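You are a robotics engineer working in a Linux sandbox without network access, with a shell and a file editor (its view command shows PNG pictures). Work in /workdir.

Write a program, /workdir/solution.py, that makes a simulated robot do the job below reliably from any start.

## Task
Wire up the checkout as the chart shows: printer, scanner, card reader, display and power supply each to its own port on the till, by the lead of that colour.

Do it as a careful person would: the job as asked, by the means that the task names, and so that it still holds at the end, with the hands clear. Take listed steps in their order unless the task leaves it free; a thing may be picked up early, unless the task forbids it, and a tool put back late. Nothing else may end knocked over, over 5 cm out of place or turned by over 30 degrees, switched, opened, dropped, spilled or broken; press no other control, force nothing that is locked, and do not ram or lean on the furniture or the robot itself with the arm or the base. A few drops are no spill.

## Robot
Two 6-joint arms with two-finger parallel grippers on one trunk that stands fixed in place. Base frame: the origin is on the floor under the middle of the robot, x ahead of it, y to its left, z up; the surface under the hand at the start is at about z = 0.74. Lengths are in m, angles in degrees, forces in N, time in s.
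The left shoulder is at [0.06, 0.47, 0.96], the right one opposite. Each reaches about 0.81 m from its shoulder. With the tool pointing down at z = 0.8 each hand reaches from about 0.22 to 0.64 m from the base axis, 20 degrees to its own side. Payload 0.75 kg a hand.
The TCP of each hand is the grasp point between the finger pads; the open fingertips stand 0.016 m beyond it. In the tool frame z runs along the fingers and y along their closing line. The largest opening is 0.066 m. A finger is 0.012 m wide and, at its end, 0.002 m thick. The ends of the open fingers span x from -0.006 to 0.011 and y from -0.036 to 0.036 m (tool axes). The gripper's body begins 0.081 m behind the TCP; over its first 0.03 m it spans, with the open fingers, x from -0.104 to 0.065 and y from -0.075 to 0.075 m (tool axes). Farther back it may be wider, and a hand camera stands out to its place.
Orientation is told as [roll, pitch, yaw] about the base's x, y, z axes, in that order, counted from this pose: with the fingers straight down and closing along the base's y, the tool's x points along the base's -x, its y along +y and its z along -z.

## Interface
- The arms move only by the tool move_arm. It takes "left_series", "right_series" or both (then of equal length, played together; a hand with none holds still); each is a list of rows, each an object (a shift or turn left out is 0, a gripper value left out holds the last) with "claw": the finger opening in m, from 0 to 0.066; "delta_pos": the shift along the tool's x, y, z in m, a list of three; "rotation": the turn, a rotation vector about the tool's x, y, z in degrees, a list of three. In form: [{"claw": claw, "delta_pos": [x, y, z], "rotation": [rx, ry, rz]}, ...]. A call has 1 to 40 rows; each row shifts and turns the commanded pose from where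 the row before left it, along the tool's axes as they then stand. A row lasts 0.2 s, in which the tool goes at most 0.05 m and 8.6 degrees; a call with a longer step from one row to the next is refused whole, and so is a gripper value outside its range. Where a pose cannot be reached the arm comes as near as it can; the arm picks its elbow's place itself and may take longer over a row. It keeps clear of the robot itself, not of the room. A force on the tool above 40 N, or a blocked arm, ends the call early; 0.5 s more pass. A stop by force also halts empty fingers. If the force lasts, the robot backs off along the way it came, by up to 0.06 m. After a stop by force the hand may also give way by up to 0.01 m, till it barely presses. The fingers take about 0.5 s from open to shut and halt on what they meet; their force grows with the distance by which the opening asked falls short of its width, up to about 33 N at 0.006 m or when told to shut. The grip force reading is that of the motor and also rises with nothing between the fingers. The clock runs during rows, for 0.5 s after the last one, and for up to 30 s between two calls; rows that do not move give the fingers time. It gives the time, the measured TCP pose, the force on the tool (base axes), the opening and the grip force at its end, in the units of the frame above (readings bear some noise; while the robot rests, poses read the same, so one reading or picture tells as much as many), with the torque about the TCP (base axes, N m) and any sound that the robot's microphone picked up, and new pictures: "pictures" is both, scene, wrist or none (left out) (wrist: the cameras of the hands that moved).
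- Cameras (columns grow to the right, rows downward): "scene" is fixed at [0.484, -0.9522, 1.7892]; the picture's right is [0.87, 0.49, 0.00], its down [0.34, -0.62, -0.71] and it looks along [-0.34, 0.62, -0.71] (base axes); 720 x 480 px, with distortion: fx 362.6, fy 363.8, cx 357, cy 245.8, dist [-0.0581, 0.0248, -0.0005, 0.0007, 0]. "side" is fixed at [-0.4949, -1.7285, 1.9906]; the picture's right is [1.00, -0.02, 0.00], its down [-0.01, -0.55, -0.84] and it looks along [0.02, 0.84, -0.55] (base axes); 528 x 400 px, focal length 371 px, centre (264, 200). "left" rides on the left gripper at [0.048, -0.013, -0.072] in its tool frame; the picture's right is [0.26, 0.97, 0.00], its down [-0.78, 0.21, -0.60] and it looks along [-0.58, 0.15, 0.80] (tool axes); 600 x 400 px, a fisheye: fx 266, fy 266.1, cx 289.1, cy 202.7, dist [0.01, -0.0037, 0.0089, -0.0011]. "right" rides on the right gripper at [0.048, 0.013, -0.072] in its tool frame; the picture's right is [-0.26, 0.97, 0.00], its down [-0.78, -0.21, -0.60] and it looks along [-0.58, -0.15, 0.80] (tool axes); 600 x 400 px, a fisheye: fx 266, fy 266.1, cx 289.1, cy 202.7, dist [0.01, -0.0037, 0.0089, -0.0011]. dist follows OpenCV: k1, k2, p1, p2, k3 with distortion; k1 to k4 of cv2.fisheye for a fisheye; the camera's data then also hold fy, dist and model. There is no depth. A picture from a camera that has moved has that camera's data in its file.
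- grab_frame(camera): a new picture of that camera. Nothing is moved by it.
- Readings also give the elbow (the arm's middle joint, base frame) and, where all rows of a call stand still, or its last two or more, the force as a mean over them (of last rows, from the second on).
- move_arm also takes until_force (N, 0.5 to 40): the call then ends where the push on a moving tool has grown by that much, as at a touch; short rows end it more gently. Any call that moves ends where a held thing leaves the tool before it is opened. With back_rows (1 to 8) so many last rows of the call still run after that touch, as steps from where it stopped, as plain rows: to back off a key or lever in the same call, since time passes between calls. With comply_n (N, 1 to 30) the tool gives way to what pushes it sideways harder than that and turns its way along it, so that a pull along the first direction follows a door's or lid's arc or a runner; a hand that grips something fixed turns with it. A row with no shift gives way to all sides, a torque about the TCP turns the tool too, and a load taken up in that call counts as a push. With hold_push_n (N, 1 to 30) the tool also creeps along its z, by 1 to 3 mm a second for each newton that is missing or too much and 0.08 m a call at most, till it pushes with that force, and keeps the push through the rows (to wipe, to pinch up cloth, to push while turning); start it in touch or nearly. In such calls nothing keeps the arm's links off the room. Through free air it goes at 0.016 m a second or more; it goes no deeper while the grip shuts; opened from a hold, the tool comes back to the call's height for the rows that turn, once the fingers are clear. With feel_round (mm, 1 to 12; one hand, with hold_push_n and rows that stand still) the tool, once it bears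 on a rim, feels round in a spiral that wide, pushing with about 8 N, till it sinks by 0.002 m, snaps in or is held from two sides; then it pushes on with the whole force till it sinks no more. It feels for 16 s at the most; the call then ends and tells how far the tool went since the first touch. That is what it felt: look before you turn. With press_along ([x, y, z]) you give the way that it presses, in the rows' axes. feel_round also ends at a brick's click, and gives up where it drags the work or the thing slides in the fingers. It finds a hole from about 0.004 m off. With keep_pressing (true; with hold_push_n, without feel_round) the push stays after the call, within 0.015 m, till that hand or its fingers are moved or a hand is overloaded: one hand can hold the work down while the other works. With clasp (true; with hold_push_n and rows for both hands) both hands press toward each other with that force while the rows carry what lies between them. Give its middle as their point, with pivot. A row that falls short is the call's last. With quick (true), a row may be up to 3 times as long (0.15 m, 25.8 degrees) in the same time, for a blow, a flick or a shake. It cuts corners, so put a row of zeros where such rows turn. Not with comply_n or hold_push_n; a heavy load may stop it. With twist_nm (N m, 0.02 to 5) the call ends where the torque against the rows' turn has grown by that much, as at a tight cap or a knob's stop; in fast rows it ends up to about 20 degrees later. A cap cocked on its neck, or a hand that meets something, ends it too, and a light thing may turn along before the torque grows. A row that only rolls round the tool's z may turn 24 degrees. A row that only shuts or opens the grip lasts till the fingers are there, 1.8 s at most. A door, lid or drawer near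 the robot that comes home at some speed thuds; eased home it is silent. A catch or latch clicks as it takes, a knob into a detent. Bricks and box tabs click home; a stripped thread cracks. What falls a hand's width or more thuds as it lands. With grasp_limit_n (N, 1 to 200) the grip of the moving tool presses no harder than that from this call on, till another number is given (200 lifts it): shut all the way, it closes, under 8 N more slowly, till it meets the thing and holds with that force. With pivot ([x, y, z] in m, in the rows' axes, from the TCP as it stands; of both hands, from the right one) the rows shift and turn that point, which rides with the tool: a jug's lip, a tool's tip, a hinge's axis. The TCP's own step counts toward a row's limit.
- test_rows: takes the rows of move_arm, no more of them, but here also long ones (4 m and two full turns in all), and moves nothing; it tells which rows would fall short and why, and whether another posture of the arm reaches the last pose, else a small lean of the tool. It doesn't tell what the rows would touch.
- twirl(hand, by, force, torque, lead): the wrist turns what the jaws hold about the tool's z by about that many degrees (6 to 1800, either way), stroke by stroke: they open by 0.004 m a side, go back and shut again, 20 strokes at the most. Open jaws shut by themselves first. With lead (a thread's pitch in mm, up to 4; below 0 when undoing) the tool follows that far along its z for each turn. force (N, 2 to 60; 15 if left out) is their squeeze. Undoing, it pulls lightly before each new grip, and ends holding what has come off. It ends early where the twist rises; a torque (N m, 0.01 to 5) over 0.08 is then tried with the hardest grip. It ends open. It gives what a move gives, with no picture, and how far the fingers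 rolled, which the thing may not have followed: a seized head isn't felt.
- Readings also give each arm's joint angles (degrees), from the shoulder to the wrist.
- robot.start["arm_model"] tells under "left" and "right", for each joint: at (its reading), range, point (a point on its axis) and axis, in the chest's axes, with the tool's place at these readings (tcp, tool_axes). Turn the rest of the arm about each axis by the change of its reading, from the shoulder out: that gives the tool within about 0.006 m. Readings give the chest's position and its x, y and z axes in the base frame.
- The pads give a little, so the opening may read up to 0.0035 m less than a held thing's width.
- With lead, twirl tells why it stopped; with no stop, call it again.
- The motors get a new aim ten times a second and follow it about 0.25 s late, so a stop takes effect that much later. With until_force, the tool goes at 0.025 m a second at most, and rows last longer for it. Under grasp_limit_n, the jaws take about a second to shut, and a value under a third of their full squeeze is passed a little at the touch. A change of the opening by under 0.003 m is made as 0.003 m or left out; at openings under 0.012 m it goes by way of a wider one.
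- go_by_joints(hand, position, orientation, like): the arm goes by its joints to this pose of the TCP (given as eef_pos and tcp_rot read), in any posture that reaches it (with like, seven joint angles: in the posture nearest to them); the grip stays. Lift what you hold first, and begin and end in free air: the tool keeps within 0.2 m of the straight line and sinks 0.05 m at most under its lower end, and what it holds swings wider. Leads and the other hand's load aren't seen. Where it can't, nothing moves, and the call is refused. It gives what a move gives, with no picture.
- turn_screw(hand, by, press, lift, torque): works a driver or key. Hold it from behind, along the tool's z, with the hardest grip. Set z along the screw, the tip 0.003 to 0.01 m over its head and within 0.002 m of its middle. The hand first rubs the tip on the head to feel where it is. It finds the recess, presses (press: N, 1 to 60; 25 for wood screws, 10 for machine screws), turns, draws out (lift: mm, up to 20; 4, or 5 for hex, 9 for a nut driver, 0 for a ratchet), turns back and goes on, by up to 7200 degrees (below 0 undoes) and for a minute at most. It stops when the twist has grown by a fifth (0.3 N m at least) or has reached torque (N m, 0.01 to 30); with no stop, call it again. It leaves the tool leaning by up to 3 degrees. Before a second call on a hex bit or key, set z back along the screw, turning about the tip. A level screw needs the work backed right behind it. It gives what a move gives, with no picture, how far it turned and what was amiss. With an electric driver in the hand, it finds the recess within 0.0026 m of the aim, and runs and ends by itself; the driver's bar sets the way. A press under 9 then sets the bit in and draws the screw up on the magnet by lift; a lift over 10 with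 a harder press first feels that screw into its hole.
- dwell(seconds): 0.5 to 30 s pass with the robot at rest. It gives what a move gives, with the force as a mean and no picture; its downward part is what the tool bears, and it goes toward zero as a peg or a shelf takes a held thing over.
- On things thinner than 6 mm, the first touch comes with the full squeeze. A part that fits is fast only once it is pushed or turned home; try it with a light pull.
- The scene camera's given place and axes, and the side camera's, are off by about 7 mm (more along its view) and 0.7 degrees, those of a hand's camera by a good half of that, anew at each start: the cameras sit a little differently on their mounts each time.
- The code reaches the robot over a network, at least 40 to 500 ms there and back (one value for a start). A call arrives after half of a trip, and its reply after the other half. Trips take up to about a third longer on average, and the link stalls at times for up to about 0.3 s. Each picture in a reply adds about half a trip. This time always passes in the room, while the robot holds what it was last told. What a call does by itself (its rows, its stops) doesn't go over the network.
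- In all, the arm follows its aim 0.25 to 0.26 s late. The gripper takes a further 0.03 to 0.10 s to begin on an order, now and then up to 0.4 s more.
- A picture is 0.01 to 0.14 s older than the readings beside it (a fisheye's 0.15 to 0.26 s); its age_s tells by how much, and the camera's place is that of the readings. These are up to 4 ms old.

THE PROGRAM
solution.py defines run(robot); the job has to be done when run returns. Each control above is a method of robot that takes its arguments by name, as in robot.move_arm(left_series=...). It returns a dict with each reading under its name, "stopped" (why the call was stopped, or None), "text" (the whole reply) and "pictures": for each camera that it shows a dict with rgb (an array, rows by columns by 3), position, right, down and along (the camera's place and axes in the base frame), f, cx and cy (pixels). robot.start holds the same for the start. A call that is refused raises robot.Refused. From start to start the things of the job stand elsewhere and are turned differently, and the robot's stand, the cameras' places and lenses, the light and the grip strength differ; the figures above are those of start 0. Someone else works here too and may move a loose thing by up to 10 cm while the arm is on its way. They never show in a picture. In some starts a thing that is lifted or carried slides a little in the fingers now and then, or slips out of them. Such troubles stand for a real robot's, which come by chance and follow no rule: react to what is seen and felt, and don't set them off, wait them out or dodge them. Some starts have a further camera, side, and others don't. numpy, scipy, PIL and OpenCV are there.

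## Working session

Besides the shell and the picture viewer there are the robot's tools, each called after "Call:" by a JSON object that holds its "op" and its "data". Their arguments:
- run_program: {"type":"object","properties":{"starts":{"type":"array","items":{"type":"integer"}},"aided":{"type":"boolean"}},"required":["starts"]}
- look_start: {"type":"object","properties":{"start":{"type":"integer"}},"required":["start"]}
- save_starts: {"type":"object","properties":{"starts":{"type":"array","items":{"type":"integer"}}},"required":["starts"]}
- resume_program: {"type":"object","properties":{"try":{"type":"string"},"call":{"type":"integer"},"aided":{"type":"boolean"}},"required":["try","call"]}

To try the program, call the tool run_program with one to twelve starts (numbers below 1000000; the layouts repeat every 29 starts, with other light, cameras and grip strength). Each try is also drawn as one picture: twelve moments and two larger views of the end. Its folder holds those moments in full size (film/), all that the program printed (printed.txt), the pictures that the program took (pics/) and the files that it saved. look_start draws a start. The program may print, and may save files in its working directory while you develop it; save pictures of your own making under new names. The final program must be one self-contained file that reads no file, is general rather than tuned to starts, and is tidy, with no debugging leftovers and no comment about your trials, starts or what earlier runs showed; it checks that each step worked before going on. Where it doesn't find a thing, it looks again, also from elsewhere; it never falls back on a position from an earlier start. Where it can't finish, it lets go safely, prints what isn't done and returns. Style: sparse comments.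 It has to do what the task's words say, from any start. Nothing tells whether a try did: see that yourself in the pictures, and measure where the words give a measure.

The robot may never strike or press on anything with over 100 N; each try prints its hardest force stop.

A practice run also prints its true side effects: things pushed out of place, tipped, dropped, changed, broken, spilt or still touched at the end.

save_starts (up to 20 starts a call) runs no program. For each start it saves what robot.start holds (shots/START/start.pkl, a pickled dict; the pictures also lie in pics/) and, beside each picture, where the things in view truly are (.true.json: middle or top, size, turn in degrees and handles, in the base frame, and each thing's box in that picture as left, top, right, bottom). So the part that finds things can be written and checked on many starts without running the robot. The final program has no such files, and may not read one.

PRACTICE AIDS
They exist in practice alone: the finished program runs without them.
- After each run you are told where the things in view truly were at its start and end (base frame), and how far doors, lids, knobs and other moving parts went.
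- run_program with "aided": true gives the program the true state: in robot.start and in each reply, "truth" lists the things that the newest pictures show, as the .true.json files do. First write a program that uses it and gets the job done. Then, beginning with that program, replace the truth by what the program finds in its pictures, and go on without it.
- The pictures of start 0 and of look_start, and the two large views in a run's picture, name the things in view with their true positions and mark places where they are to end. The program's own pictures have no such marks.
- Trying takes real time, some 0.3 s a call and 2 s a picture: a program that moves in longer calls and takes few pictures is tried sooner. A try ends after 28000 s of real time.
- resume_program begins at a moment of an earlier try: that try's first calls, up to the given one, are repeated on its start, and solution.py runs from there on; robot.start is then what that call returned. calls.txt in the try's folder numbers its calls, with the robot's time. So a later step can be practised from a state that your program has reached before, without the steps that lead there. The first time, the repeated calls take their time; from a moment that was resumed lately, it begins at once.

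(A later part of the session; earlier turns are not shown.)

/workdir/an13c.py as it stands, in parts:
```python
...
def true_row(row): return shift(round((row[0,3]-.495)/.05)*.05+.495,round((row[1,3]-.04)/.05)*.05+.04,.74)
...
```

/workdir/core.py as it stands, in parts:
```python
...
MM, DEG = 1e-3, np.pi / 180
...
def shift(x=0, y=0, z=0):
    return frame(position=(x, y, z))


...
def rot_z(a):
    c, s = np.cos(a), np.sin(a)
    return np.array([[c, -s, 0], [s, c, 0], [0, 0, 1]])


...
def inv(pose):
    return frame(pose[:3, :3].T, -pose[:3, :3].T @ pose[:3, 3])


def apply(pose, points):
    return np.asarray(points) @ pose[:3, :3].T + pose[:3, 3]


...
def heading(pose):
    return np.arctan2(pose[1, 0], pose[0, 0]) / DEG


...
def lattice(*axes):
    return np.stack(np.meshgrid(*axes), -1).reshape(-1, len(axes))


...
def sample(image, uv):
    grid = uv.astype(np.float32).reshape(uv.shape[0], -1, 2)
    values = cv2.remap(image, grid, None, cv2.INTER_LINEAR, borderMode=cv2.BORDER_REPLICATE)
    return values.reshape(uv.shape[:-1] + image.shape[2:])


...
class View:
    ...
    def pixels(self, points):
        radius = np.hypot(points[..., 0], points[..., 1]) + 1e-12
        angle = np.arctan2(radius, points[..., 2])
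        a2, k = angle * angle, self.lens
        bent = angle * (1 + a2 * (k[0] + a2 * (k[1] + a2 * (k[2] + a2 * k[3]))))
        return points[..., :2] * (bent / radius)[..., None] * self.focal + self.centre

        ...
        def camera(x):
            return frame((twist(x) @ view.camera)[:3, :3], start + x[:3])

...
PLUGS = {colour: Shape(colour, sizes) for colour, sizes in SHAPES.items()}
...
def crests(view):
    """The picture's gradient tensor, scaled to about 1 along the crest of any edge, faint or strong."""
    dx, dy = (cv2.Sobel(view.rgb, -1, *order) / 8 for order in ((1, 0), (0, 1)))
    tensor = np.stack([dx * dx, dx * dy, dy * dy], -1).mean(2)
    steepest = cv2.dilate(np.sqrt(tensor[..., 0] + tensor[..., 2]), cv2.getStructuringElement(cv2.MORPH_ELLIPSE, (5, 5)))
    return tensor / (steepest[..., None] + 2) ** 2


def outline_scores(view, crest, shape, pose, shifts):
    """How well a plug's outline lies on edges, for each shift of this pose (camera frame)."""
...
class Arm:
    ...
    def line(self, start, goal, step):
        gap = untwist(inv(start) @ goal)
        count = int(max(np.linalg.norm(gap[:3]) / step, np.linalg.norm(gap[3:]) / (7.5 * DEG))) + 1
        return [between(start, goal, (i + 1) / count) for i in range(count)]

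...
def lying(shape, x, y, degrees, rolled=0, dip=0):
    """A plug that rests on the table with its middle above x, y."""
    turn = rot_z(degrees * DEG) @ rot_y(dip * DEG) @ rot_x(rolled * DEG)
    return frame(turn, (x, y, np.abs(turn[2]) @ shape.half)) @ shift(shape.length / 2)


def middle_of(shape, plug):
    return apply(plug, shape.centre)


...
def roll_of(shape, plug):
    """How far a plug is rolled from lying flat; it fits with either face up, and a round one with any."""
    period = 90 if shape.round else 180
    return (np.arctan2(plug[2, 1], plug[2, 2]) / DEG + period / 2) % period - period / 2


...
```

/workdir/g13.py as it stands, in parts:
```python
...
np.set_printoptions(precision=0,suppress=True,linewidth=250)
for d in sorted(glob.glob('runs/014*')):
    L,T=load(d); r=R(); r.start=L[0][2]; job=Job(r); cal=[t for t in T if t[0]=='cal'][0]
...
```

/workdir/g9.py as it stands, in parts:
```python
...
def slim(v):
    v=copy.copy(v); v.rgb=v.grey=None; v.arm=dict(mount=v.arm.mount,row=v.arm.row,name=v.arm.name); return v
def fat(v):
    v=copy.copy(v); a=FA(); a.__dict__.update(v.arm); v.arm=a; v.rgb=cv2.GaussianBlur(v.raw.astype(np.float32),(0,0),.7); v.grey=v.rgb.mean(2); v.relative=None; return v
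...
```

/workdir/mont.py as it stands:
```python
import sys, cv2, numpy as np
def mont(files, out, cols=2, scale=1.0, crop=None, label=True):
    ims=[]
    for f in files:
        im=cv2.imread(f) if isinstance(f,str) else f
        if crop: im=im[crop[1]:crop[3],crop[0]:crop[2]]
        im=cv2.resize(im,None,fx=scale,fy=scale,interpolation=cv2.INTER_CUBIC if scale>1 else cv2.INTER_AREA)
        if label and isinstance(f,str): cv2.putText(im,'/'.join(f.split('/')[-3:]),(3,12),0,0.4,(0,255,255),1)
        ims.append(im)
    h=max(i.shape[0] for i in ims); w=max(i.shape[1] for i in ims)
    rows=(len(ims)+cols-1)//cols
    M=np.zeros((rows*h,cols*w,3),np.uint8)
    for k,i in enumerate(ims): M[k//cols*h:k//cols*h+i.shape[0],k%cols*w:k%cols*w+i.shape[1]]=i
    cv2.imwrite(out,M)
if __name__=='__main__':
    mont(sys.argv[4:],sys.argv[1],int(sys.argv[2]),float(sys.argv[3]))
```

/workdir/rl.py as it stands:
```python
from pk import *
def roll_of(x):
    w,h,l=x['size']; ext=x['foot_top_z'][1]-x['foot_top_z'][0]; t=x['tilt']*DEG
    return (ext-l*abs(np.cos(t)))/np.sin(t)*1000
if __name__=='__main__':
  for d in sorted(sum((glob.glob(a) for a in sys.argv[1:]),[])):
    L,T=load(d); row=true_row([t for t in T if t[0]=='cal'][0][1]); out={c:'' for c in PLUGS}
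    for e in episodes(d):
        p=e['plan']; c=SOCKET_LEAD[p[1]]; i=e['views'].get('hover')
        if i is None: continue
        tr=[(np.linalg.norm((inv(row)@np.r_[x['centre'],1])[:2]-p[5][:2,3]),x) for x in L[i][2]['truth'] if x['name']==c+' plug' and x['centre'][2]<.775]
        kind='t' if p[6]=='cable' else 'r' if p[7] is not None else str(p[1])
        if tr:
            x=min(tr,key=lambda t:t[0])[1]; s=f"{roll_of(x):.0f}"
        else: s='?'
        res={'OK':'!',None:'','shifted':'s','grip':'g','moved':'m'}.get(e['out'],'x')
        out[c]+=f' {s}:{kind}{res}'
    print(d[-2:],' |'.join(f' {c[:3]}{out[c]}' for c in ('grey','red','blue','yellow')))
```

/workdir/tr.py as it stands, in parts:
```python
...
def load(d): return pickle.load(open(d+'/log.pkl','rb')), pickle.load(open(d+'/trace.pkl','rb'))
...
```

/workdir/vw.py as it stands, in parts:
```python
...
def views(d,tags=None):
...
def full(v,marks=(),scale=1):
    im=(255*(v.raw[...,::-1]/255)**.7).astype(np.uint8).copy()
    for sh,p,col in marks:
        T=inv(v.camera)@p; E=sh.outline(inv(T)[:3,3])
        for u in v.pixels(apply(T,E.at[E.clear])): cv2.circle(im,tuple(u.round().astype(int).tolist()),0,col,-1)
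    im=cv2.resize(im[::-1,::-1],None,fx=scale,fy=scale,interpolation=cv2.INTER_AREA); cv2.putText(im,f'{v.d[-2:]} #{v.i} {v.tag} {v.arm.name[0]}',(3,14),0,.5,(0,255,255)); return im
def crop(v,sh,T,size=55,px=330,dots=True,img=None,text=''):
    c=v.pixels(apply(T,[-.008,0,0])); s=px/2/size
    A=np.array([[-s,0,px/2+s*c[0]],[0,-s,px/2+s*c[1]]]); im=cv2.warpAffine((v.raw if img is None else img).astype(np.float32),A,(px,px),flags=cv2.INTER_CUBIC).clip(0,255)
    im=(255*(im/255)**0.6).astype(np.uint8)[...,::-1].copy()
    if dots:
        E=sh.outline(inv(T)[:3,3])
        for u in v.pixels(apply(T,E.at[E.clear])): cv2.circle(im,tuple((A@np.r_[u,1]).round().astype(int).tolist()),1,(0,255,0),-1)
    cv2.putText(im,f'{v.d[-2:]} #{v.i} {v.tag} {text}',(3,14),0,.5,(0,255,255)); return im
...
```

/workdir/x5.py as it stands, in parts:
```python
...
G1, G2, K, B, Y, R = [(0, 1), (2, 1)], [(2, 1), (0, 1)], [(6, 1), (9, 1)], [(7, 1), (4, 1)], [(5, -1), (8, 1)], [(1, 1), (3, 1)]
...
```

View /workdir/v/b.png

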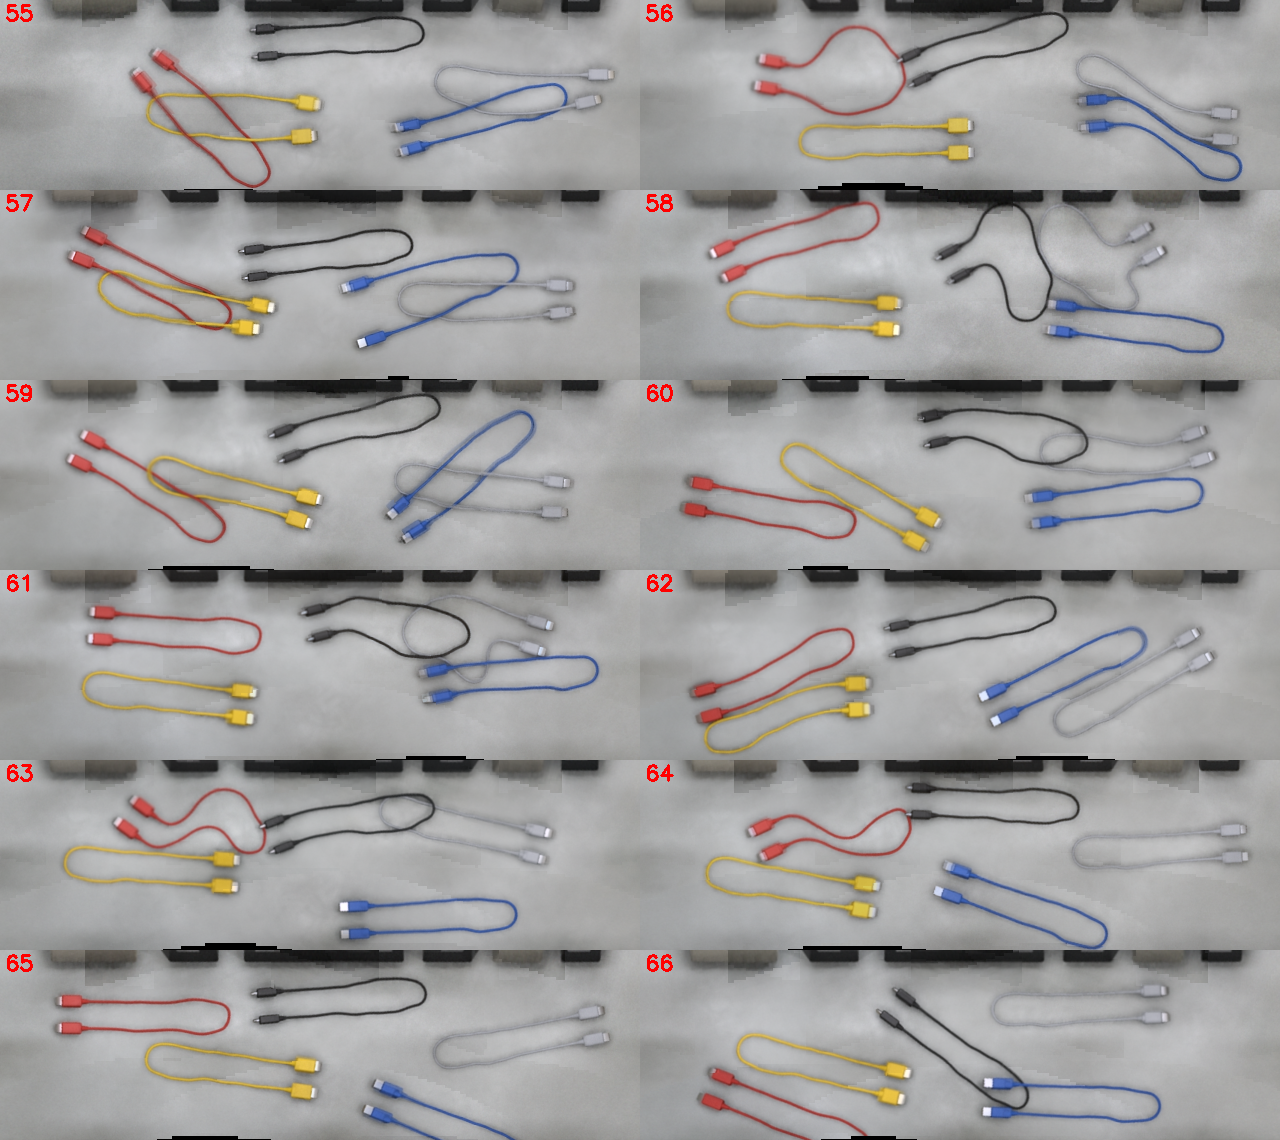

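View /workdir/v/a.png

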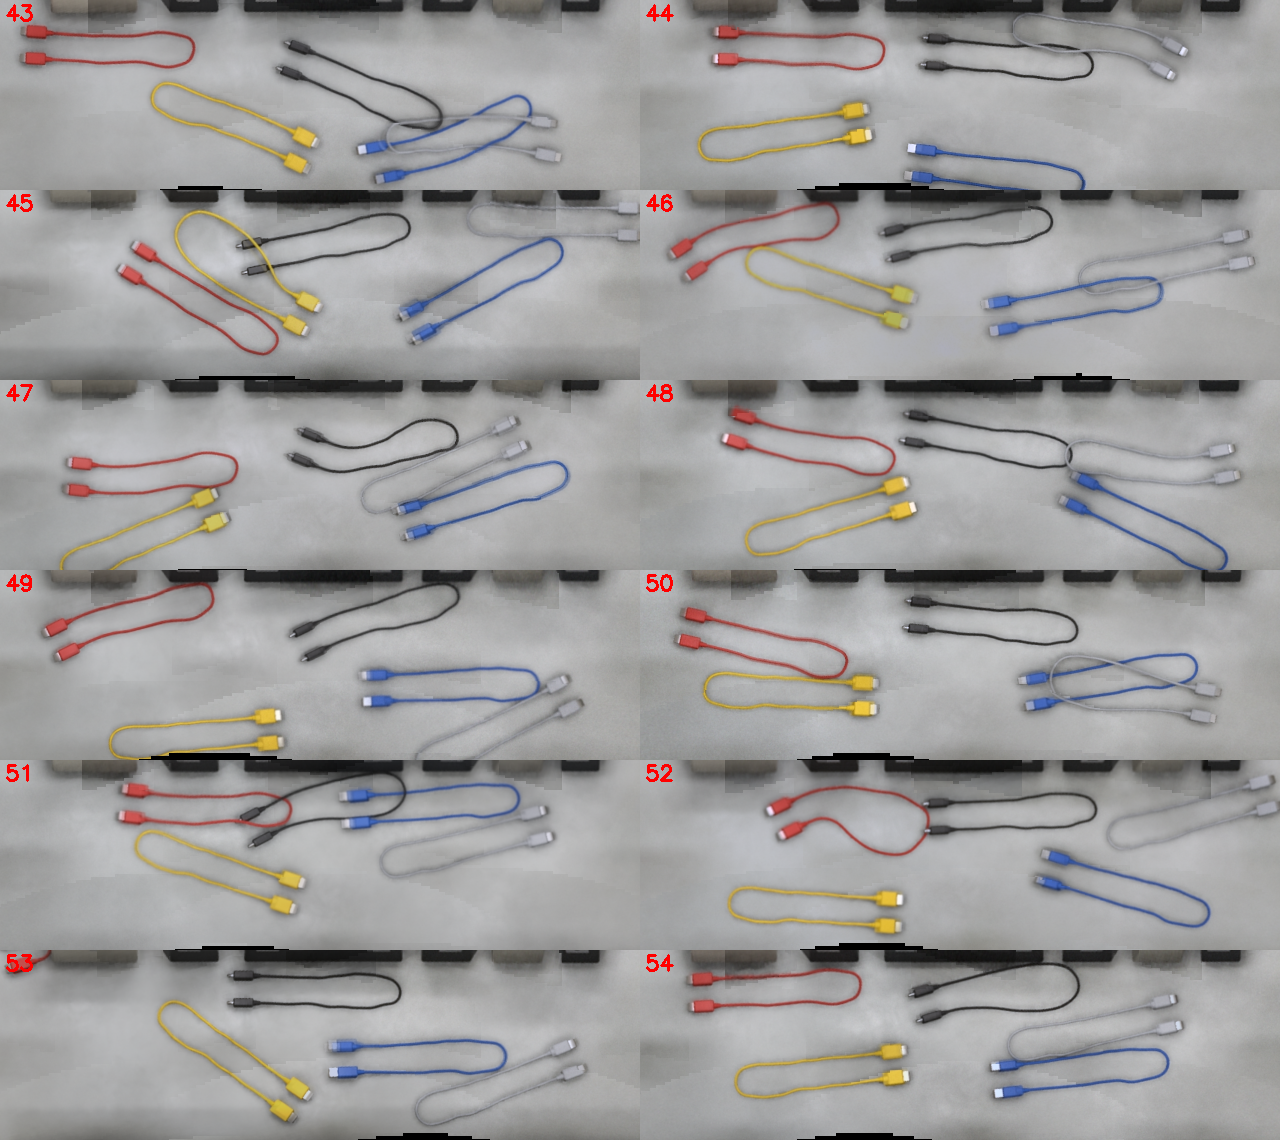

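```bash
cd /workdir; cat > lay3.py <<'E'
import json,numpy as np,glob,pickle
for s in range(29):
    T={}
    for f in glob.glob(f'shots/{s}/pics/*.true.json'):
        j=json.load(open(f)); j=j if isinstance(j,list) else j.get('things',j)
        for t in j:
            if 'plug' in t['name']: T[(t['name'][:3],tuple(np.round(t['centre'][:2],3)))]=t
    print(s,' '.join(f"{k[0]}({k[1][0]*1000-495:.0f},{k[1][1]*1000-40:.0f})" for k in sorted(T)))
E
python lay3.py
```

```text
0 bla(-111,5) bla(-76,23) blu(-195,-147) blu(-155,-152) gre(-84,-282) gre(-48,-262) red(-107,346) red(-71,362) yel(-191,119) yel(-151,116)
1 bla(-97,47) bla(-60,62) blu(-208,-138) blu(-171,-115) gre(-181,-341) gre(-136,-350) red(-107,365) red(-73,345) yel(-191,40) yel(-157,25)
2 bla(-76,38) bla(-37,47) blu(-196,-123) blu(-157,-118) gre(-103,-358) gre(-65,-345) red(-178,400) red(-139,393) yel(-223,74) yel(-188,54)
3 bla(-82,53) bla(-43,63) blu(-172,-126) blu(-133,-118) gre(-100,-261) gre(-62,-272) red(-87,382) red(-47,379) yel(-204,177) yel(-164,173)
4 bla(-106,89) bla(-67,97) blu(-202,-64) blu(-166,-47) gre(-118,-357) gre(-84,-337) red(-199,377) red(-160,387) yel(-192,162) yel(-152,163)
5 bla(-113,10) bla(-75,24) blu(-241,-99) blu(-201,-97) gre(-129,-364) gre(-90,-373) red(-86,244) red(-54,220) yel(-171,102) yel(-131,99)
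6 bla(-65,15) bla(-25,14) blu(-186,-30) blu(-149,-44) gre(-129,-454) gre(-89,-452) red(-120,237) red(-84,254) yel(-207,106) yel(-168,99)
7 bla(-87,82) bla(-47,86) blu(-230,-82) blu(-193,-97) gre(-117,-404) gre(-78,-397) red(-100,378) red(-60,378) yel(-195,34) yel(-155,28)
8 bla(-87,112) bla(-54,88) blu(-226,-51) blu(-184,-53) gre(-85,-282) gre(-45,-280) red(-210,374) red(-173,360) yel(-202,112) yel(-163,103)
9 bla(-73,128) bla(-34,135) blu(-239,-35) blu(-199,-31) gre(-99,-364) gre(-60,-372) red(-176,421) red(-138,410) yel(-197,85) yel(-161,68)
10 bla(-154,8) bla(-114,9) blu(-186,-170) blu(-149,-157) gre(-119,-280) gre(-81,-267) red(-114,371) red(-74,371) yel(-162,114) yel(-122,119)
11 bla(-84,70) bla(-61,52) blu(-219,-131) blu(-180,-121) gre(-95,-333) gre(-55,-336) red(-108,297) red(-52,241) yel(-208,-2) yel(-155,-15)
12 bla(-167,-5) bla(-128,-15) blu(-218,-212) blu(-183,-192) gre(-131,-460) gre(-75,-482) red(-163,330) red(-126,343) yel(-280,32) yel(-240,37)
13 bla(-73,158) bla(-37,174) blu(-188,-55) blu(-150,-66) gre(-96,-234) gre(-61,-255) red(-171,463) red(-135,445) yel(-218,114) yel(-180,103)
14 bla(-93,50) bla(-54,38) blu(-247,-100) blu(-204,-74) gre(-214,-331) gre(-165,-325) red(-70,432) red(-30,431) yel(-227,42) yel(-189,29)
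15 bla(-82,44) bla(-42,41) blu(-247,63) blu(-207,58) gre(-87,-296) gre(-52,-315) red(-74,358) red(-34,357) yel(-188,160) yel(-148,166)
16 bla(-152,50) bla(-113,58) blu(-248,-202) blu(-212,-183) gre(-104,-505) gre(-64,-506) red(-161,237) red(-126,217) yel(-234,-6) yel(-199,-24)
17 bla(-32,195) bla(6,205) blu(-141,36) blu(-102,43) gre(-46,-315) gre(-7,-307) red(-54,501) red(-21,524) yel(-126,206) yel(-88,194)
18 bla(-103,33) bla(-65,18) blu(-211,-143) blu(-173,-131) gre(-91,-287) gre(-54,-271) red(-147,368) red(-107,363) yel(-196,165) yel(-159,181)
19 bla(-77,75) bla(-37,68) blu(-170,-168) blu(-134,-185) gre(-129,-394) gre(-90,-386) red(-76,343) red(-38,330) yel(-179,93) yel(-141,105)
20 bla(-108,13) bla(-72,31) blu(-180,-83) blu(-140,-81) gre(-191,-366) gre(-156,-348) red(-104,383) red(-68,401) yel(-242,82) yel(-202,86)
21 bla(-71,69) bla(-31,65) blu(-184,-114) blu(-145,-107) gre(-202,-352) gre(-163,-360) red(-91,412) red(-52,403) yel(-191,154) yel(-151,152)
22 bla(-101,93) bla(-65,111) blu(-78,-55) blu(-38,-52) gre(-103,-323) gre(-64,-314) red(-70,288) red(-30,283) yel(-200,63) yel(-162,50)
23 bla(-88,37) bla(-48,40) blu(-167,-130) blu(-129,-141) gre(-58,-453) gre(-19,-443) red(-88,258) red(-52,275) yel(-230,116) yel(-190,114)
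24 bla(-112,221) bla(-72,220) blu(-218,67) blu(-177,68) gre(-216,-271) gre(-179,-257) red(-56,555) red(-17,566) yel(-273,162) yel(-240,139)
25 bla(-83,49) bla(-45,61) blu(-196,-69) blu(-156,-64) gre(-100,-305) gre(-61,-297) red(-67,391) red(-27,393) yel(-175,104) yel(-135,109)
26 bla(-67,86) bla(-27,89) blu(-205,-135) blu(-170,-128) gre(-136,-393) gre(-95,-412) red(-106,273) red(-74,240) yel(-188,33) yel(-137,27)
27 bla(-102,64) bla(-65,80) blu(-172,-199) blu(-132,-196) gre(-192,-386) gre(-152,-388) red(-115,295) red(-76,288) yel(-211,9) yel(-171,10)
28 bla(-111,150) bla(-71,155) blu(-205,-25) blu(-124,-2) gre(-167,-302) gre(-126,-302) red(-89,413) red(-53,394) yel(-189,168) yel(-155,146)
```

```bash
cd /workdir; cat > te2.py <<'E'
from vw import *
d='runs/014_start53'; L,T=load(d)
vs=list(views(d,['down']))[:7]
ims=[full(v) for v in vs[-2:]]
p=L[0][2]['pictures']['scene']['rgb'][...,::-1]; ims.append(cv2.resize(p,(600,400)))
ims.append(cv2.resize(cv2.imread('shots/24/pics/000_scene.png'),(600,400)))
mont(ims,'v/a.png',2)
row=[t for t in T if t[0]=='cal'][0][1]; print(row[:3,3])
for i,l in enumerate(L[:60]):
    for t in l[2].get('truth',[]):
        if t['name']=='red plug': print(i,(apply(inv(row),t['centre'])*1000).round(),end=' ')
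E
python te2.py
```

```text
[0.44432121 0.13710763 0.73877611]
0 [ -8. 458.   6.] 0 [ 31. 469.   6.] 1 [ -8. 458.   6.] 1 [ 31. 469.   6.] 2 [ -8. 458.   6.] 2 [ 31. 469.   6.] 3 [ -8. 458.   6.] 3 [ 31. 469.   6.] 4 [ -8. 458.   6.] 4 [ 31. 469.   6.] 5 [ -8. 458.   6.] 5 [ 31. 469.   6.] 6 [ -8. 458.   6.] 6 [ 31. 469.   6.] 7 [ -8. 458.   6.] 7 [ 31. 469.   6.] 8 [ -8. 458.   6.] 8 [ 31. 469.   6.] 9 [ -8. 458.   6.] 10 [ -8. 458.   6.] 11 [ -8. 458.   6.] 12 [ -8. 458.   6.] 13 [ -8. 458.   6.] 14 [ -8. 458.   6.] 14 [ 31. 469.   6.] 15 [ -8. 458.   6.] 15 [ 31. 469.   6.] 16 [ -8. 458.   6.] 16 [ 31. 469.   6.] 17 [ -8. 458.   6.] 17 [ 31. 469.   6.] 18 [ -8. 458.   6.] 18 [ 31. 469.   6.] 19 [ -8. 458.   6.] 19 [ 31. 469.   6.] 24 [ -8. 458.   6.] 25 [ -8. 458.   6.] 26 [ -8. 458.   6.] 27 [ -8. 458.   6.] 28 [ -8. 458.   6.] 29 [ -8. 458.   6.] 30 [ -8. 458.   6.] 31 [ -8. 458.   6.] 32 [ -8. 458.   6.] 33 [ -8. 458.   6.] 34 [ -8. 458.   6.] 35 [ -8. 458.   6.] 36 [ -8. 458.   6.] 37 [ -8. 458.   6.] 38 [ -8. 458.   6.] 39 [ -8. 458.   6.] 40 [ -8. 458.   6.] 41 [ -8. 458.   6.] 42 [ -8. 458.   6.] 43 [ -8. 458.   6.] 44 [ -8. 458.   6.] 45 [ -8. 458.   6.] 46 [ -8. 458.   6.] 47 [ -8. 458.   6.] 48 [ -8. 458.   6.] 48 [ 31. 469.   6.] 49 [ -8. 458.   6.] 49 [ 31. 469.   6.] 50 [ -8. 458.   6.] 50 [ 31. 469.   6.] 51 [ -8. 458.   6.] 51 [ 31. 469.   6.] 52 [ -8. 458.   6.] 52 [ 31. 469.   6.] 53 [ -8. 458.   6.] 53 [ 31. 469.   6.] 54 [ -8. 458.   6.] 54 [ 31. 469.   6.] 55 [ -8. 458.   6.] 55 [ 31. 469.   6.] 56 [ -8. 458.   6.] 56 [ 31. 469.   6.] 57 [ -8. 458.   6.] 57 [ 31. 469.   6.] 58 [ -8. 458.   6.] 58 [ 31. 469.   6.] 59 [ -8. 458.   6.] 59 [ 31. 469.   6.] 
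```

View /workdir/v/a.png

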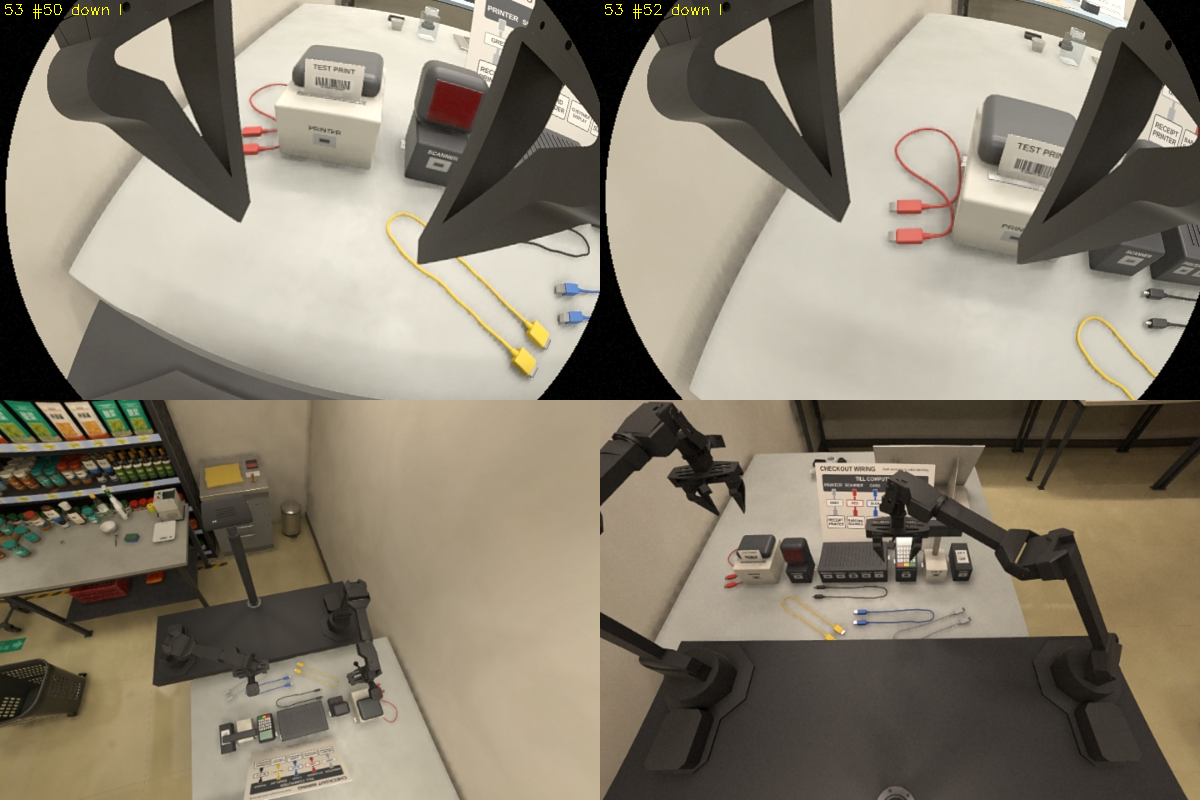

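```bash
cd /workdir; cat g9.py; echo ------; cat g11.py; echo ------; cat c1.py; ls -la close.pkl
```

```text
# collect close views with truth extents
from rl import *
import copy
def slim(v):
    v=copy.copy(v); v.rgb=v.grey=None; v.arm=dict(mount=v.arm.mount,row=v.arm.row,name=v.arm.name); return v
def fat(v):
    v=copy.copy(v); a=FA(); a.__dict__.update(v.arm); v.arm=a; v.rgb=cv2.GaussianBlur(v.raw.astype(np.float32),(0,0),.7); v.grey=v.rgb.mean(2); v.relative=None; return v
if __name__=='__main__':
  out=[]
  for d in sorted(sum((glob.glob(a) for a in sys.argv[2:]),[])):
    V={v.i:slim(v) for v in views(d,['hover','close'])}; last=None
    for e in episodes(d):
        p=e['plan']; c=SOCKET_LEAD[p[1]]
        if p[6]=='cable' or 'close' not in e['views']: continue
        v=V[e['views']['close']]; pose=v.more[1]; dist,x=nearest(fat(v),c,pose)
        if last is not None and np.linalg.norm((last-pose)[:2,3])<.004: continue
        last=pose
        if dist>.02: x=None
        out.append((c,v,V[e['views']['hover']],pose,x,e['o'],p[2],e['g']))
  pickle.dump(out,open(sys.argv[1],'wb')); print(len(out))
------
from g9 import *
import time
def rest(shape,x,y,head,roll=0,pitch=0,lift=0):
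    R=rot_z(head*DEG)@rot_y(pitch*DEG)@rot_x(roll*DEG)
    return frame(R,(x,y,np.abs(R[2])@shape.half+lift))@shift(shape.length/2)
def roll_pitch(p):
    y,pi,r=Rotation.from_matrix(p[:3,:3]).as_euler('ZYX',degrees=True); return (r+90)%180-90,pi
def fit(view,like,shape,plug,roll,pitch=0):
    mid=apply(plug,shape.centre); eye=view.camera[:3,3]
    p=rest(shape,*mid[:2],heading(plug),roll,pitch); z=apply(p,shape.centre)[2]
    mid=eye+(mid-eye)*(z-eye[2])/(mid-eye)[2]
    p=rest(shape,*mid[:2],heading(plug),roll,pitch); level=p[:3,:3].T@rot_z(heading(plug)*DEG)
    steps=np.arange(-3,3.1)*MM
    _,pose=search_plug(view,like,shape,inv(view.camera)@p,lattice(steps,steps,[0])@level.T,[np.r_[0,0,0,level[:,2]*a*DEG] for a in (-6,-3,0,3,6)])
    pose,met,sought=track_plug(view,like,shape,pose,np.r_[2,2,2,5,3,3],(5,3,2))
    edges=shape.outline(inv(pose)[:3,3])
    uv,normal,strength=plug_edges(view,like,edges,pose,2,shape.colour=='grey')
    r=view.misfit(apply(pose,edges.at),uv,normal); vis=edges.clear&view.sees(apply(pose,edges.at),.2*MM)
    good=strength/(strength+4)*np.exp(-.5*(r/.8)**2)
    metal=edges.sign==0
    return view.camera@pose,good[vis&~metal].mean() if (vis&~metal).any() else 0,good[vis&metal].mean() if (vis&metal).any() else 0
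if __name__=='__main__':
    D=pickle.load(open('close.pkl','rb')); ims=[]; bad=0; N=0
    for n,(c,v,h,pose,x,o,hold,g) in enumerate(D):
        if x is None or c=='black': continue
        r=roll_of(x); v=fat(v); sh=PLUGS[c]; like=likeness(v,c); t=time.time()
        F=[fit(v,like,sh,pose,ro,pi) for ro,pi in [(r,0) for r in range(-80,91,20)]+[(0,15),(0,-15)]]
        p,a,b=max(F,key=lambda f:f[1]+.4*f[2]); ro,pi=roll_pitch(p); ext=2000*(sh.half_width*abs(np.sin(ro*DEG))+sh.half_height*abs(np.cos(ro*DEG)))
        N+=1
        if r>2000*sh.half_height+2 or abs(ext-r)>2:
            bad+=abs(ext-r)>2
            T=inv(v.camera)@p
            im=crop(v,sh,T,0.035*266/np.linalg.norm(T[:3,3]),200,dots=True,text=f'{n}')
            low=(apply(p,sh.centre)[2]-np.abs(p[2,:3])@sh.half)*1000
            cv2.putText(im,f"e{r:.0f}/{ext:.0f} t{90-x['tilt']:.0f}/{pi:.0f} z{(x['foot_top_z'][0]-.74)*1000:.0f}/{low:.0f}",(3,195),0,.45,(0,0,255))
            cv2.putText(im,f"r{ro:.0f} {a:.2f} {b:.2f}",(3,180),0,.45,(0,0,255) if abs(ext-r)>2 else (255,0,0)); ims.append(im)
    print(N,len(ims),bad,time.time()-t); mont(ims[:48],'v/a.png',8)
------
from an13c import *
ims=[]; tags=sys.argv.pop(1).split(',')
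for a in sys.argv[1:]:
    s,*ii=a.split(':'); d=sorted(glob.glob(f'runs/0*_start{s}'))[-1]
    V=list(views(d,tags))
    for i in ii:
        v=[v for v in V if v.i>=int(i)][0]
        c,p=v.more[:2]; sh=PLUGS.get(c,CABLE); T=inv(v.camera)@p
        im=crop(v,sh,T,0.055*266/np.linalg.norm(T[:3,3]),300,dots=c!='cable')
        tr=[x for x in v.truth if x['name']==c+' plug']
        if tr:
            x=min(tr,key=lambda x:np.linalg.norm(apply(inv(v.arm.row),x['centre'])-p[:3,3]))
            cv2.putText(im,f"z{(x['foot_top_z'][0]-.74)*1000:.0f}-{(x['foot_top_z'][1]-.74)*1000:.0f} t{x['tilt']} est z{middle_of(sh,p)[2]*1000:.1f} dip{-np.arcsin(p[2,0])/DEG:.0f} r{roll_of(sh,p):.0f}",(3,290),0,.5,(0,0,255))
        ims.append(im)
mont(ims,'v/a.png',4)
-rw-r--r-- 1 agent agent 318224681 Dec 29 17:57 close.pkl
```

```bash
cd /workdir; cat rl.py | head -40; cat > m1.py <<'E'
# dataset of close views with true middle, heading, dip, |roll|
from g9 import *
import core
out=[]
for d in sorted(sum((glob.glob(a) for a in sys.argv[1:]),[])):
    L,T=load(d); last=None; prior={}; p=None
    for t in T:
        if t[0]=='plan': p=t[5]
        if t[0]=='replan': p=t[4]
        if t[:2]==('view','close'): prior[t[3]]=p
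    for v in views(d,['close']):
        c,pose,sh=v.more[0],v.more[1],PLUGS[v.more[0]]
        tr=[x for x in v.truth if x['name']==c+' plug']
        if not tr: continue
        x=min(tr,key=lambda x:np.linalg.norm(apply(inv(v.arm.row),x['centre'])-pose[:3,3]))
        ce=apply(inv(v.arm.row),x['centre'])
        if np.linalg.norm(ce-apply(pose,sh.centre))>.025: continue
        if last is not None and np.linalg.norm(last-ce)<.002: continue
        last=ce; out.append((c,slim(v),prior[v.i],pose,x))
pickle.dump(out,open('close2.pkl','wb')); print(len(out)); print(out[3][4])
E
python m1.py 'runs/016*'
```

```text
from pk import *
def roll_of(x):
    w,h,l=x['size']; ext=x['foot_top_z'][1]-x['foot_top_z'][0]; t=x['tilt']*DEG
    return (ext-l*abs(np.cos(t)))/np.sin(t)*1000
if __name__=='__main__':
  for d in sorted(sum((glob.glob(a) for a in sys.argv[1:]),[])):
    L,T=load(d); row=true_row([t for t in T if t[0]=='cal'][0][1]); out={c:'' for c in PLUGS}
    for e in episodes(d):
        p=e['plan']; c=SOCKET_LEAD[p[1]]; i=e['views'].get('hover')
        if i is None: continue
        tr=[(np.linalg.norm((inv(row)@np.r_[x['centre'],1])[:2]-p[5][:2,3]),x) for x in L[i][2]['truth'] if x['name']==c+' plug' and x['centre'][2]<.775]
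        kind='t' if p[6]=='cable' else 'r' if p[7] is not None else str(p[1])
        if tr:
            x=min(tr,key=lambda t:t[0])[1]; s=f"{roll_of(x):.0f}"
        else: s='?'
        res={'OK':'!',None:'','shifted':'s','grip':'g','moved':'m'}.get(e['out'],'x')
        out[c]+=f' {s}:{kind}{res}'
    print(d[-2:],' |'.join(f' {c[:3]}{out[c]}' for c in ('grey','red','blue','yellow')))
154
{'name': 'grey plug', 'centre': [0.358, -0.348, 0.745], 'size': [0.017, 0.01, 0.049], 'yaw': 178.0, 'tilt': 89, 'foot_top_z': [0.74, 0.751]}
```

```bash
cd /workdir; grep -n "def true_row" -A4 *.py | head; cat > m2.py <<'E'
from g9 import *
import core,time
def examine2(view, shape, plug):
    crest, eye, to_camera = crests(view), view.camera[:3, 3], inv(view.camera)
    middle, turn = middle_of(shape, plug), heading(plug)
    def resting(x, y, degrees, rolled, dip, lift):
        plug = shift(z=lift * MM) @ lying(shape, 0, 0, turn + degrees, rolled, dip)
        ray = middle + np.r_[x, y, 0] * MM - eye
        return shift(*(eye + ray * (middle_of(shape, plug)[2] - eye[2]) / ray[2])[:2]) @ plug
    def tried(state, reach, step):
        moves = lattice(*[np.arange(-reach, reach + 0.01, step)] * 2, [0])
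        scores = outline_scores(view, crest, shape, to_camera @ resting(*state), moves @ view.camera[:3, :3] * MM)
        rolled, dip, lift = state[3:]
        doubt = A * np.log(1 + (dip / 4) ** 2 + (np.sin(2 * rolled * DEG) / 0.2) ** 2) + B * np.log(1 + (lift / 1.5) ** 2)
        return scores.max() - doubt, state + np.r_[moves[scores.argmax()], 0, 0, 0]
    rolls = (-30, -15, 0, 15, 30, 45) if shape.round else range(-75, 91, 15)
    starts = [(rolled, 0, 0) for rolled in rolls] + [(0, dip, lift) for dip in (-20, -10, 0, 10, 20) for lift in (0, 6) if dip or lift]
    fits = [max((tried(np.r_[0.0, 0, degrees, start], 5, 0.7) for degrees in range(-9, 10, 3)), key=lambda f: f[0]) for start in starts]
    out = []
    for fit in sorted(fits, key=lambda f: -f[0])[:4]:
        for scale in (1, 1, 0.5, 0.5):
            for change in np.diag([0, 0, 1.5, 8, 6, 3])[2:] * scale:
                fit = max([fit] + [tried(fit[1] + s * change, 1.5, 0.3) for s in (1, -1) if (fit[1] + s * change)[5] >= 0], key=lambda f: f[0])
        out.append(fit)
    score, state = max(out, key=lambda f: f[0])
    return resting(*state), score
A,B=1.0,1.0
def errs(v,sh,p,x):
    row=true_row(v.arm.row); ce=apply(inv(row),x['centre']); est=apply(p,(sh.nose-x['size'][2]/2,0,0))
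    h=heading(p); e=rot_z(-h*DEG)@(est-ce)*1000; eh=(x['yaw']+90-h+90)%180-90
    w,hh,l=x['size']; t=x['tilt']*DEG; ext=(x['foot_top_z'][1]-x['foot_top_z'][0]-l*abs(np.cos(t)))/np.sin(t)*1000
    r=core.roll_of(sh,p); mine=2000*(sh.half_width*abs(np.sin(r*DEG))+sh.half_height*abs(np.cos(r*DEG)))
    return np.r_[e,eh,mine-ext,abs(np.arcsin(p[2,0])/DEG)-abs(90-x['tilt']),r,ext]
if __name__=='__main__':
    A,B=map(float,sys.argv[1:3]); D=pickle.load(open('close2.pkl','rb')); R=[]; t=time.time()
    for n,(c,v,prior,pose,x) in enumerate(D):
        v=fat(v); sh=PLUGS[c]; p,s=examine2(v,sh,prior); R.append((n,c,errs(v,sh,pose,x),errs(v,sh,p,x),s,p))
    pickle.dump(R,open('m2.pkl','wb')); print((time.time()-t)/len(D))
    for c in PLUGS:
        for k in (2,3):
            E=np.array([r[k][:6] for r in R if r[1]==c]); m=np.median(E,0); print(c[:3],len(E),'old' if k==2 else 'new',m,np.percentile(np.abs(E-m),90,0),np.abs(E-m).max(0), '' if k==2 else np.percentile([r[4] for r in R if r[1]==c],[0,10,50]))
E
python m2.py 1 1
```

```text
an13c.py:4:def true_row(row): return shift(round((row[0,3]-.495)/.05)*.05+.495,round((row[1,3]-.04)/.05)*.05+.04,.74)
an13c.py-5-def true_plug(v,c):
an13c.py-6-    tr=[x for x in v.truth if x['name']==c+' plug']
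an13c.py-7-    if not tr: return None
an13c.py-8-    x=max(tr,key=lambda x:x['centre'][2])
0.9488203633915294
gre 71 old [1.8 0.8 0.3 0.5 0.4 1.4] [3.1 1.5 3.1 9.3 2.  6.7] [ 9.7  4.   9.9 29.3 10.7 37.2] 
gre 71 new [1.4 0.9 0.1 0.5 0.2 0. ] [ 3.8  2.1  4.3 12.1  2.  10. ] [ 8.9 10.6 14.8 30.1  8.2 41. ] [ 3.7 11.  16.2]
red 21 old [ 0.2  0.9  0.4 -0.1  0.3  0.8] [1.5 1.6 0.3 0.5 0.3 0.9] [2.4 2.  0.6 0.6 0.8 2.7] 
red 21 new [ 0.2  0.9  0.2 -0.2  0.1  0. ] [1.7 1.5 0.4 0.7 0.9 2. ] [2.5 2.1 1.  0.9 1.6 2. ] [24.4 30.5 34.9]
blu 19 old [-0.4  0.6  1.3  0.3  0.4  2.3] [2.1 2.2 0.5 1.1 0.7 1.6] [ 3.7  5.2  1.6 15.8  0.9  2.8] 
blu 19 new [-0.4  0.6  0.7 -0.   0.2  0. ] [1.6 2.3 0.5 1.1 0.8 2.2] [ 3.2  5.3  1.  16.5  0.9  3. ] [28.1 28.7 31.8]
yel 9 old [0.3 0.5 1.  0.1 0.5 1.1] [2.1 1.4 0.9 0.8 0.9 1.3] [4.  2.  1.3 1.3 1.  2.3] 
yel 9 new [ 0.9  0.7  0.5 -0.2  0.1  0. ] [1.5 0.9 0.3 0.5 0.2 1. ] [1.5 1.9 0.6 0.7 0.8 1. ] [23.6 28.7 33.4]
bla 34 old [0.4 0.5 0.2 0.2 0.3 0.2] [3.5 3.2 1.7 1.9 1.  1.5] [10.   8.1  4.  40.9  2.2 15.3] 
bla 34 new [ 0.5  0.6  0.2  0.2 -0.   0. ] [3.4 2.  0.9 1.1 0.8 3. ] [10.5  9.   3.8 41.4  4.3  5. ] [ 9.5 21.  29.7]
```

```bash
cd /workdir; cat > m3.py <<'E'
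from m2 import *
D=pickle.load(open('close2.pkl','rb')); R=pickle.load(open('m2.pkl','rb')); ims=[]
for n,c,eo,en,s,p in R:
    bad=lambda e: abs(e[0]-1)>5 or abs(e[1]-.8)>3 or abs(e[3])>8 or abs(e[4])>2.5 or abs(e[5])>9
    if bad(eo) or bad(en):
        _,v,prior,pose,x=D[n]; v=fat(v); sh=PLUGS[c]
        for q,e,t in ((pose,eo,'o'),(p,en,f'n{s:.0f}')):
            T=inv(v.camera)@pose; cc=v.pixels(apply(T,[-.008,0,0])); im=crop(v,sh,inv(v.camera)@q,0.04*266/np.linalg.norm(T[:3,3]),165,text=t)
            cv2.putText(im,' '.join(f'{a:.0f}' for a in e[:6]),(3,160),0,.42,(0,0,255)); cv2.putText(im,f"{n} r{e[6]:.0f} e{e[7]:.0f} t{90-x['tilt']}",(3,145),0,.42,(255,0,0)); ims.append(im)
print(len(ims)); mont(ims[:56],'v/a.png',8)
E
python m3.py
```

```text
60
```

View /workdir/v/a.png

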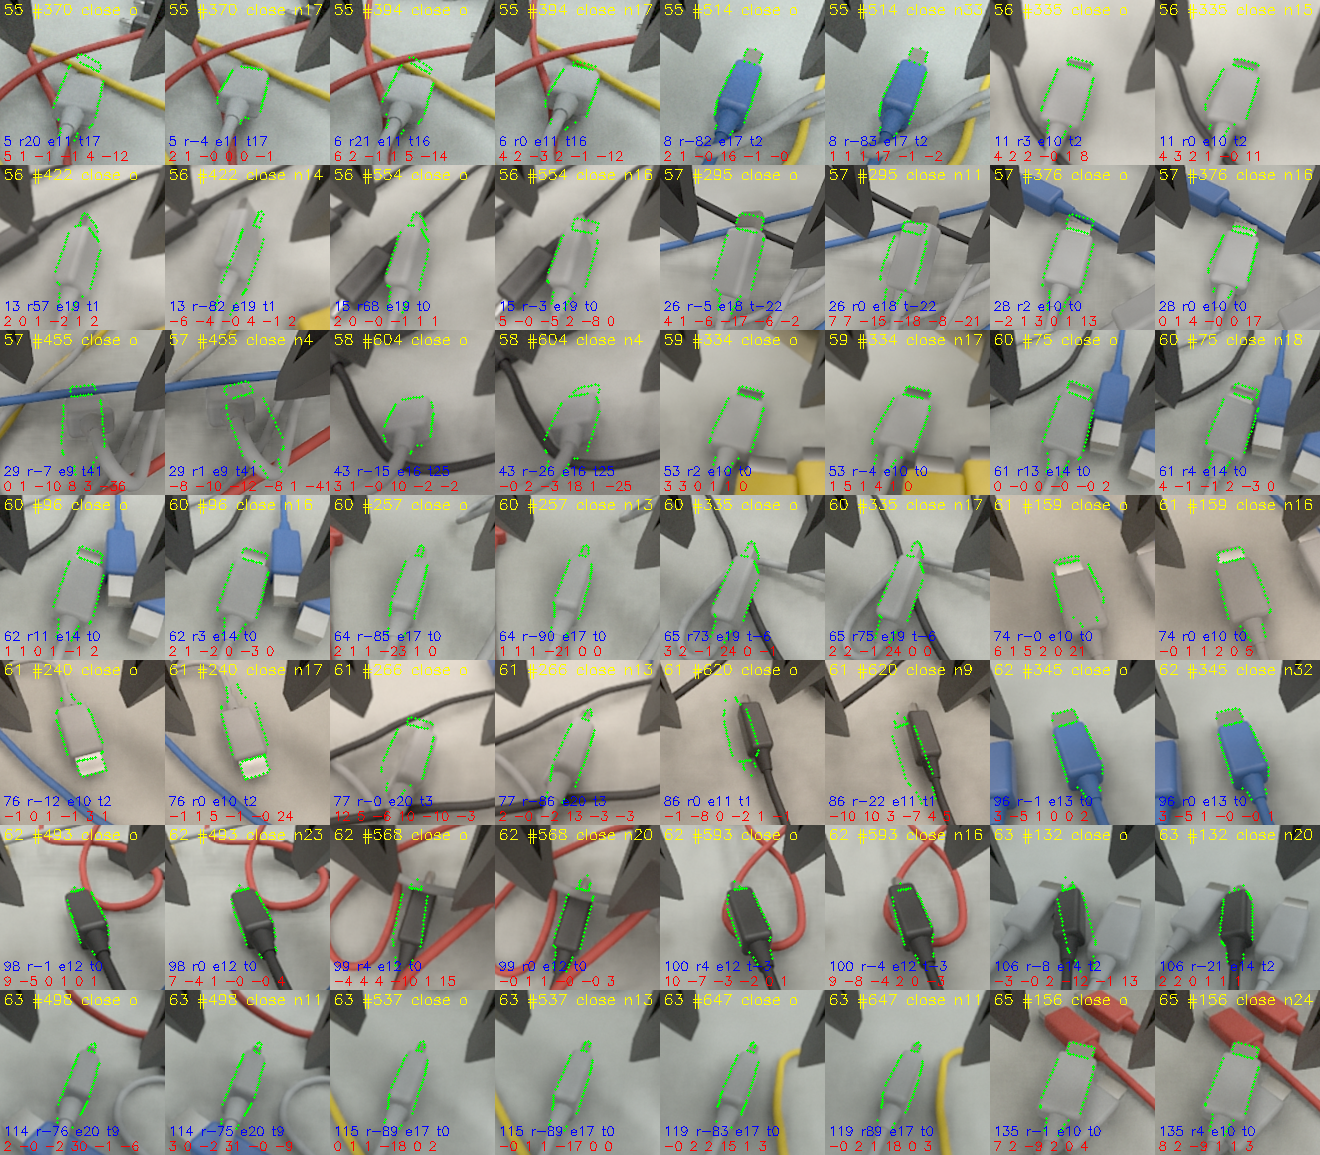

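```bash
cd /workdir; cat > te3.py <<'E'
from vw import *
import glob
ims=[]
for d in sorted(glob.glob('runs/014*')+glob.glob('runs/016*')):
    v=[v for v,_ in zip(views(d,['down']),range(7))][-1]
    y,x=np.meshgrid(np.arange(800,400,-2)*MM,np.arange(200,-300,-2)*MM); c=apply(inv(v.camera),np.stack([x,y,0*x],-1))
    im=sample(v.raw,v.pixels(c))[...,::-1].copy()
    for yy in (600,650,700): cv2.line(im,((800-yy)//2,225),((800-yy)//2,250),(0,0,255)); cv2.line(im,((800-yy)//2,0),((800-yy)//2,25),(0,0,255))
    cv2.putText(im,f'{d[-2:]} {v.arm.row[1,3]*1000:.0f}',(125,245),0,.5,(0,0,255)); ims.append(im)
mont(ims,'v/a.png',8,.8)
E
python te3.py; python - <<'E'
import pickle
L=pickle.load(open('/workdir/runs/016_start62/log.pkl','rb'))
print([(i,l[2].get('heard')) for i,l in enumerate(L) if l[2].get('heard')])
import numpy as np
# commanded vs reached opening
for l0,l in zip(L,L[1:]):
    k=l[1]
    for n in ('left','right'):
        r=k.get(n+'_series')
        if r and len(r)==1 and r[0].get('claw',0)>0: print(round(l0[2][n+'_opening']*1000,1),round(r[0]['claw']*1000,1),round(l[2][n+'_opening']*1000,1),end=' | ')
E
```

```text
[(112, 'snap'), (153, 'snap'), (225, 'snap'), (334, 'snap'), (418, 'snap'), (466, 'snap'), (524, 'snap'), (677, 'pop')]
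66.0 20.0 19.9 | 19.9 66.0 66.0 | 66.0 20.0 20.4 | 20.4 66.0 65.5 | 42.0 29.3 29.0 | 15.8 27.2 26.9 | 15.8 25.8 25.9 | 42.0 24.4 24.0 | 15.8 25.8 25.9 | 41.5 29.1 28.6 | 15.8 25.8 25.9 | 42.0 27.6 27.8 | 15.8 25.8 25.4 | 42.0 29.1 28.8 | 15.8 25.8 25.9 | 42.0 29.1 28.8 | 15.8 25.8 25.9 | 42.0 29.2 28.8 | 15.8 25.8 25.9 | 42.0 27.2 26.9 | 13.9 23.9 24.0 | 42.0 25.7 25.9 | 13.9 23.9 24.0 | 42.0 23.7 24.0 | 10.8 20.8 20.9 | 14.4 11.4 11.3 | 0.5 10.5 10.1 | 42.0 20.7 19.2 | 10.8 20.8 22.1 | 41.8 16.4 16.8 | 2.4 12.4 12.5 | 41.5 16.4 16.6 | 1.9 11.9 12.0 | 42.0 16.4 16.1 | 0.0 10.0 10.1 | 41.5 29.0 28.6 | 19.9 29.9 29.3 | 41.8 32.1 31.7 | 20.4 30.4 30.2 | 42.0 28.4 28.1 | 19.9 29.9 29.8 | 
```

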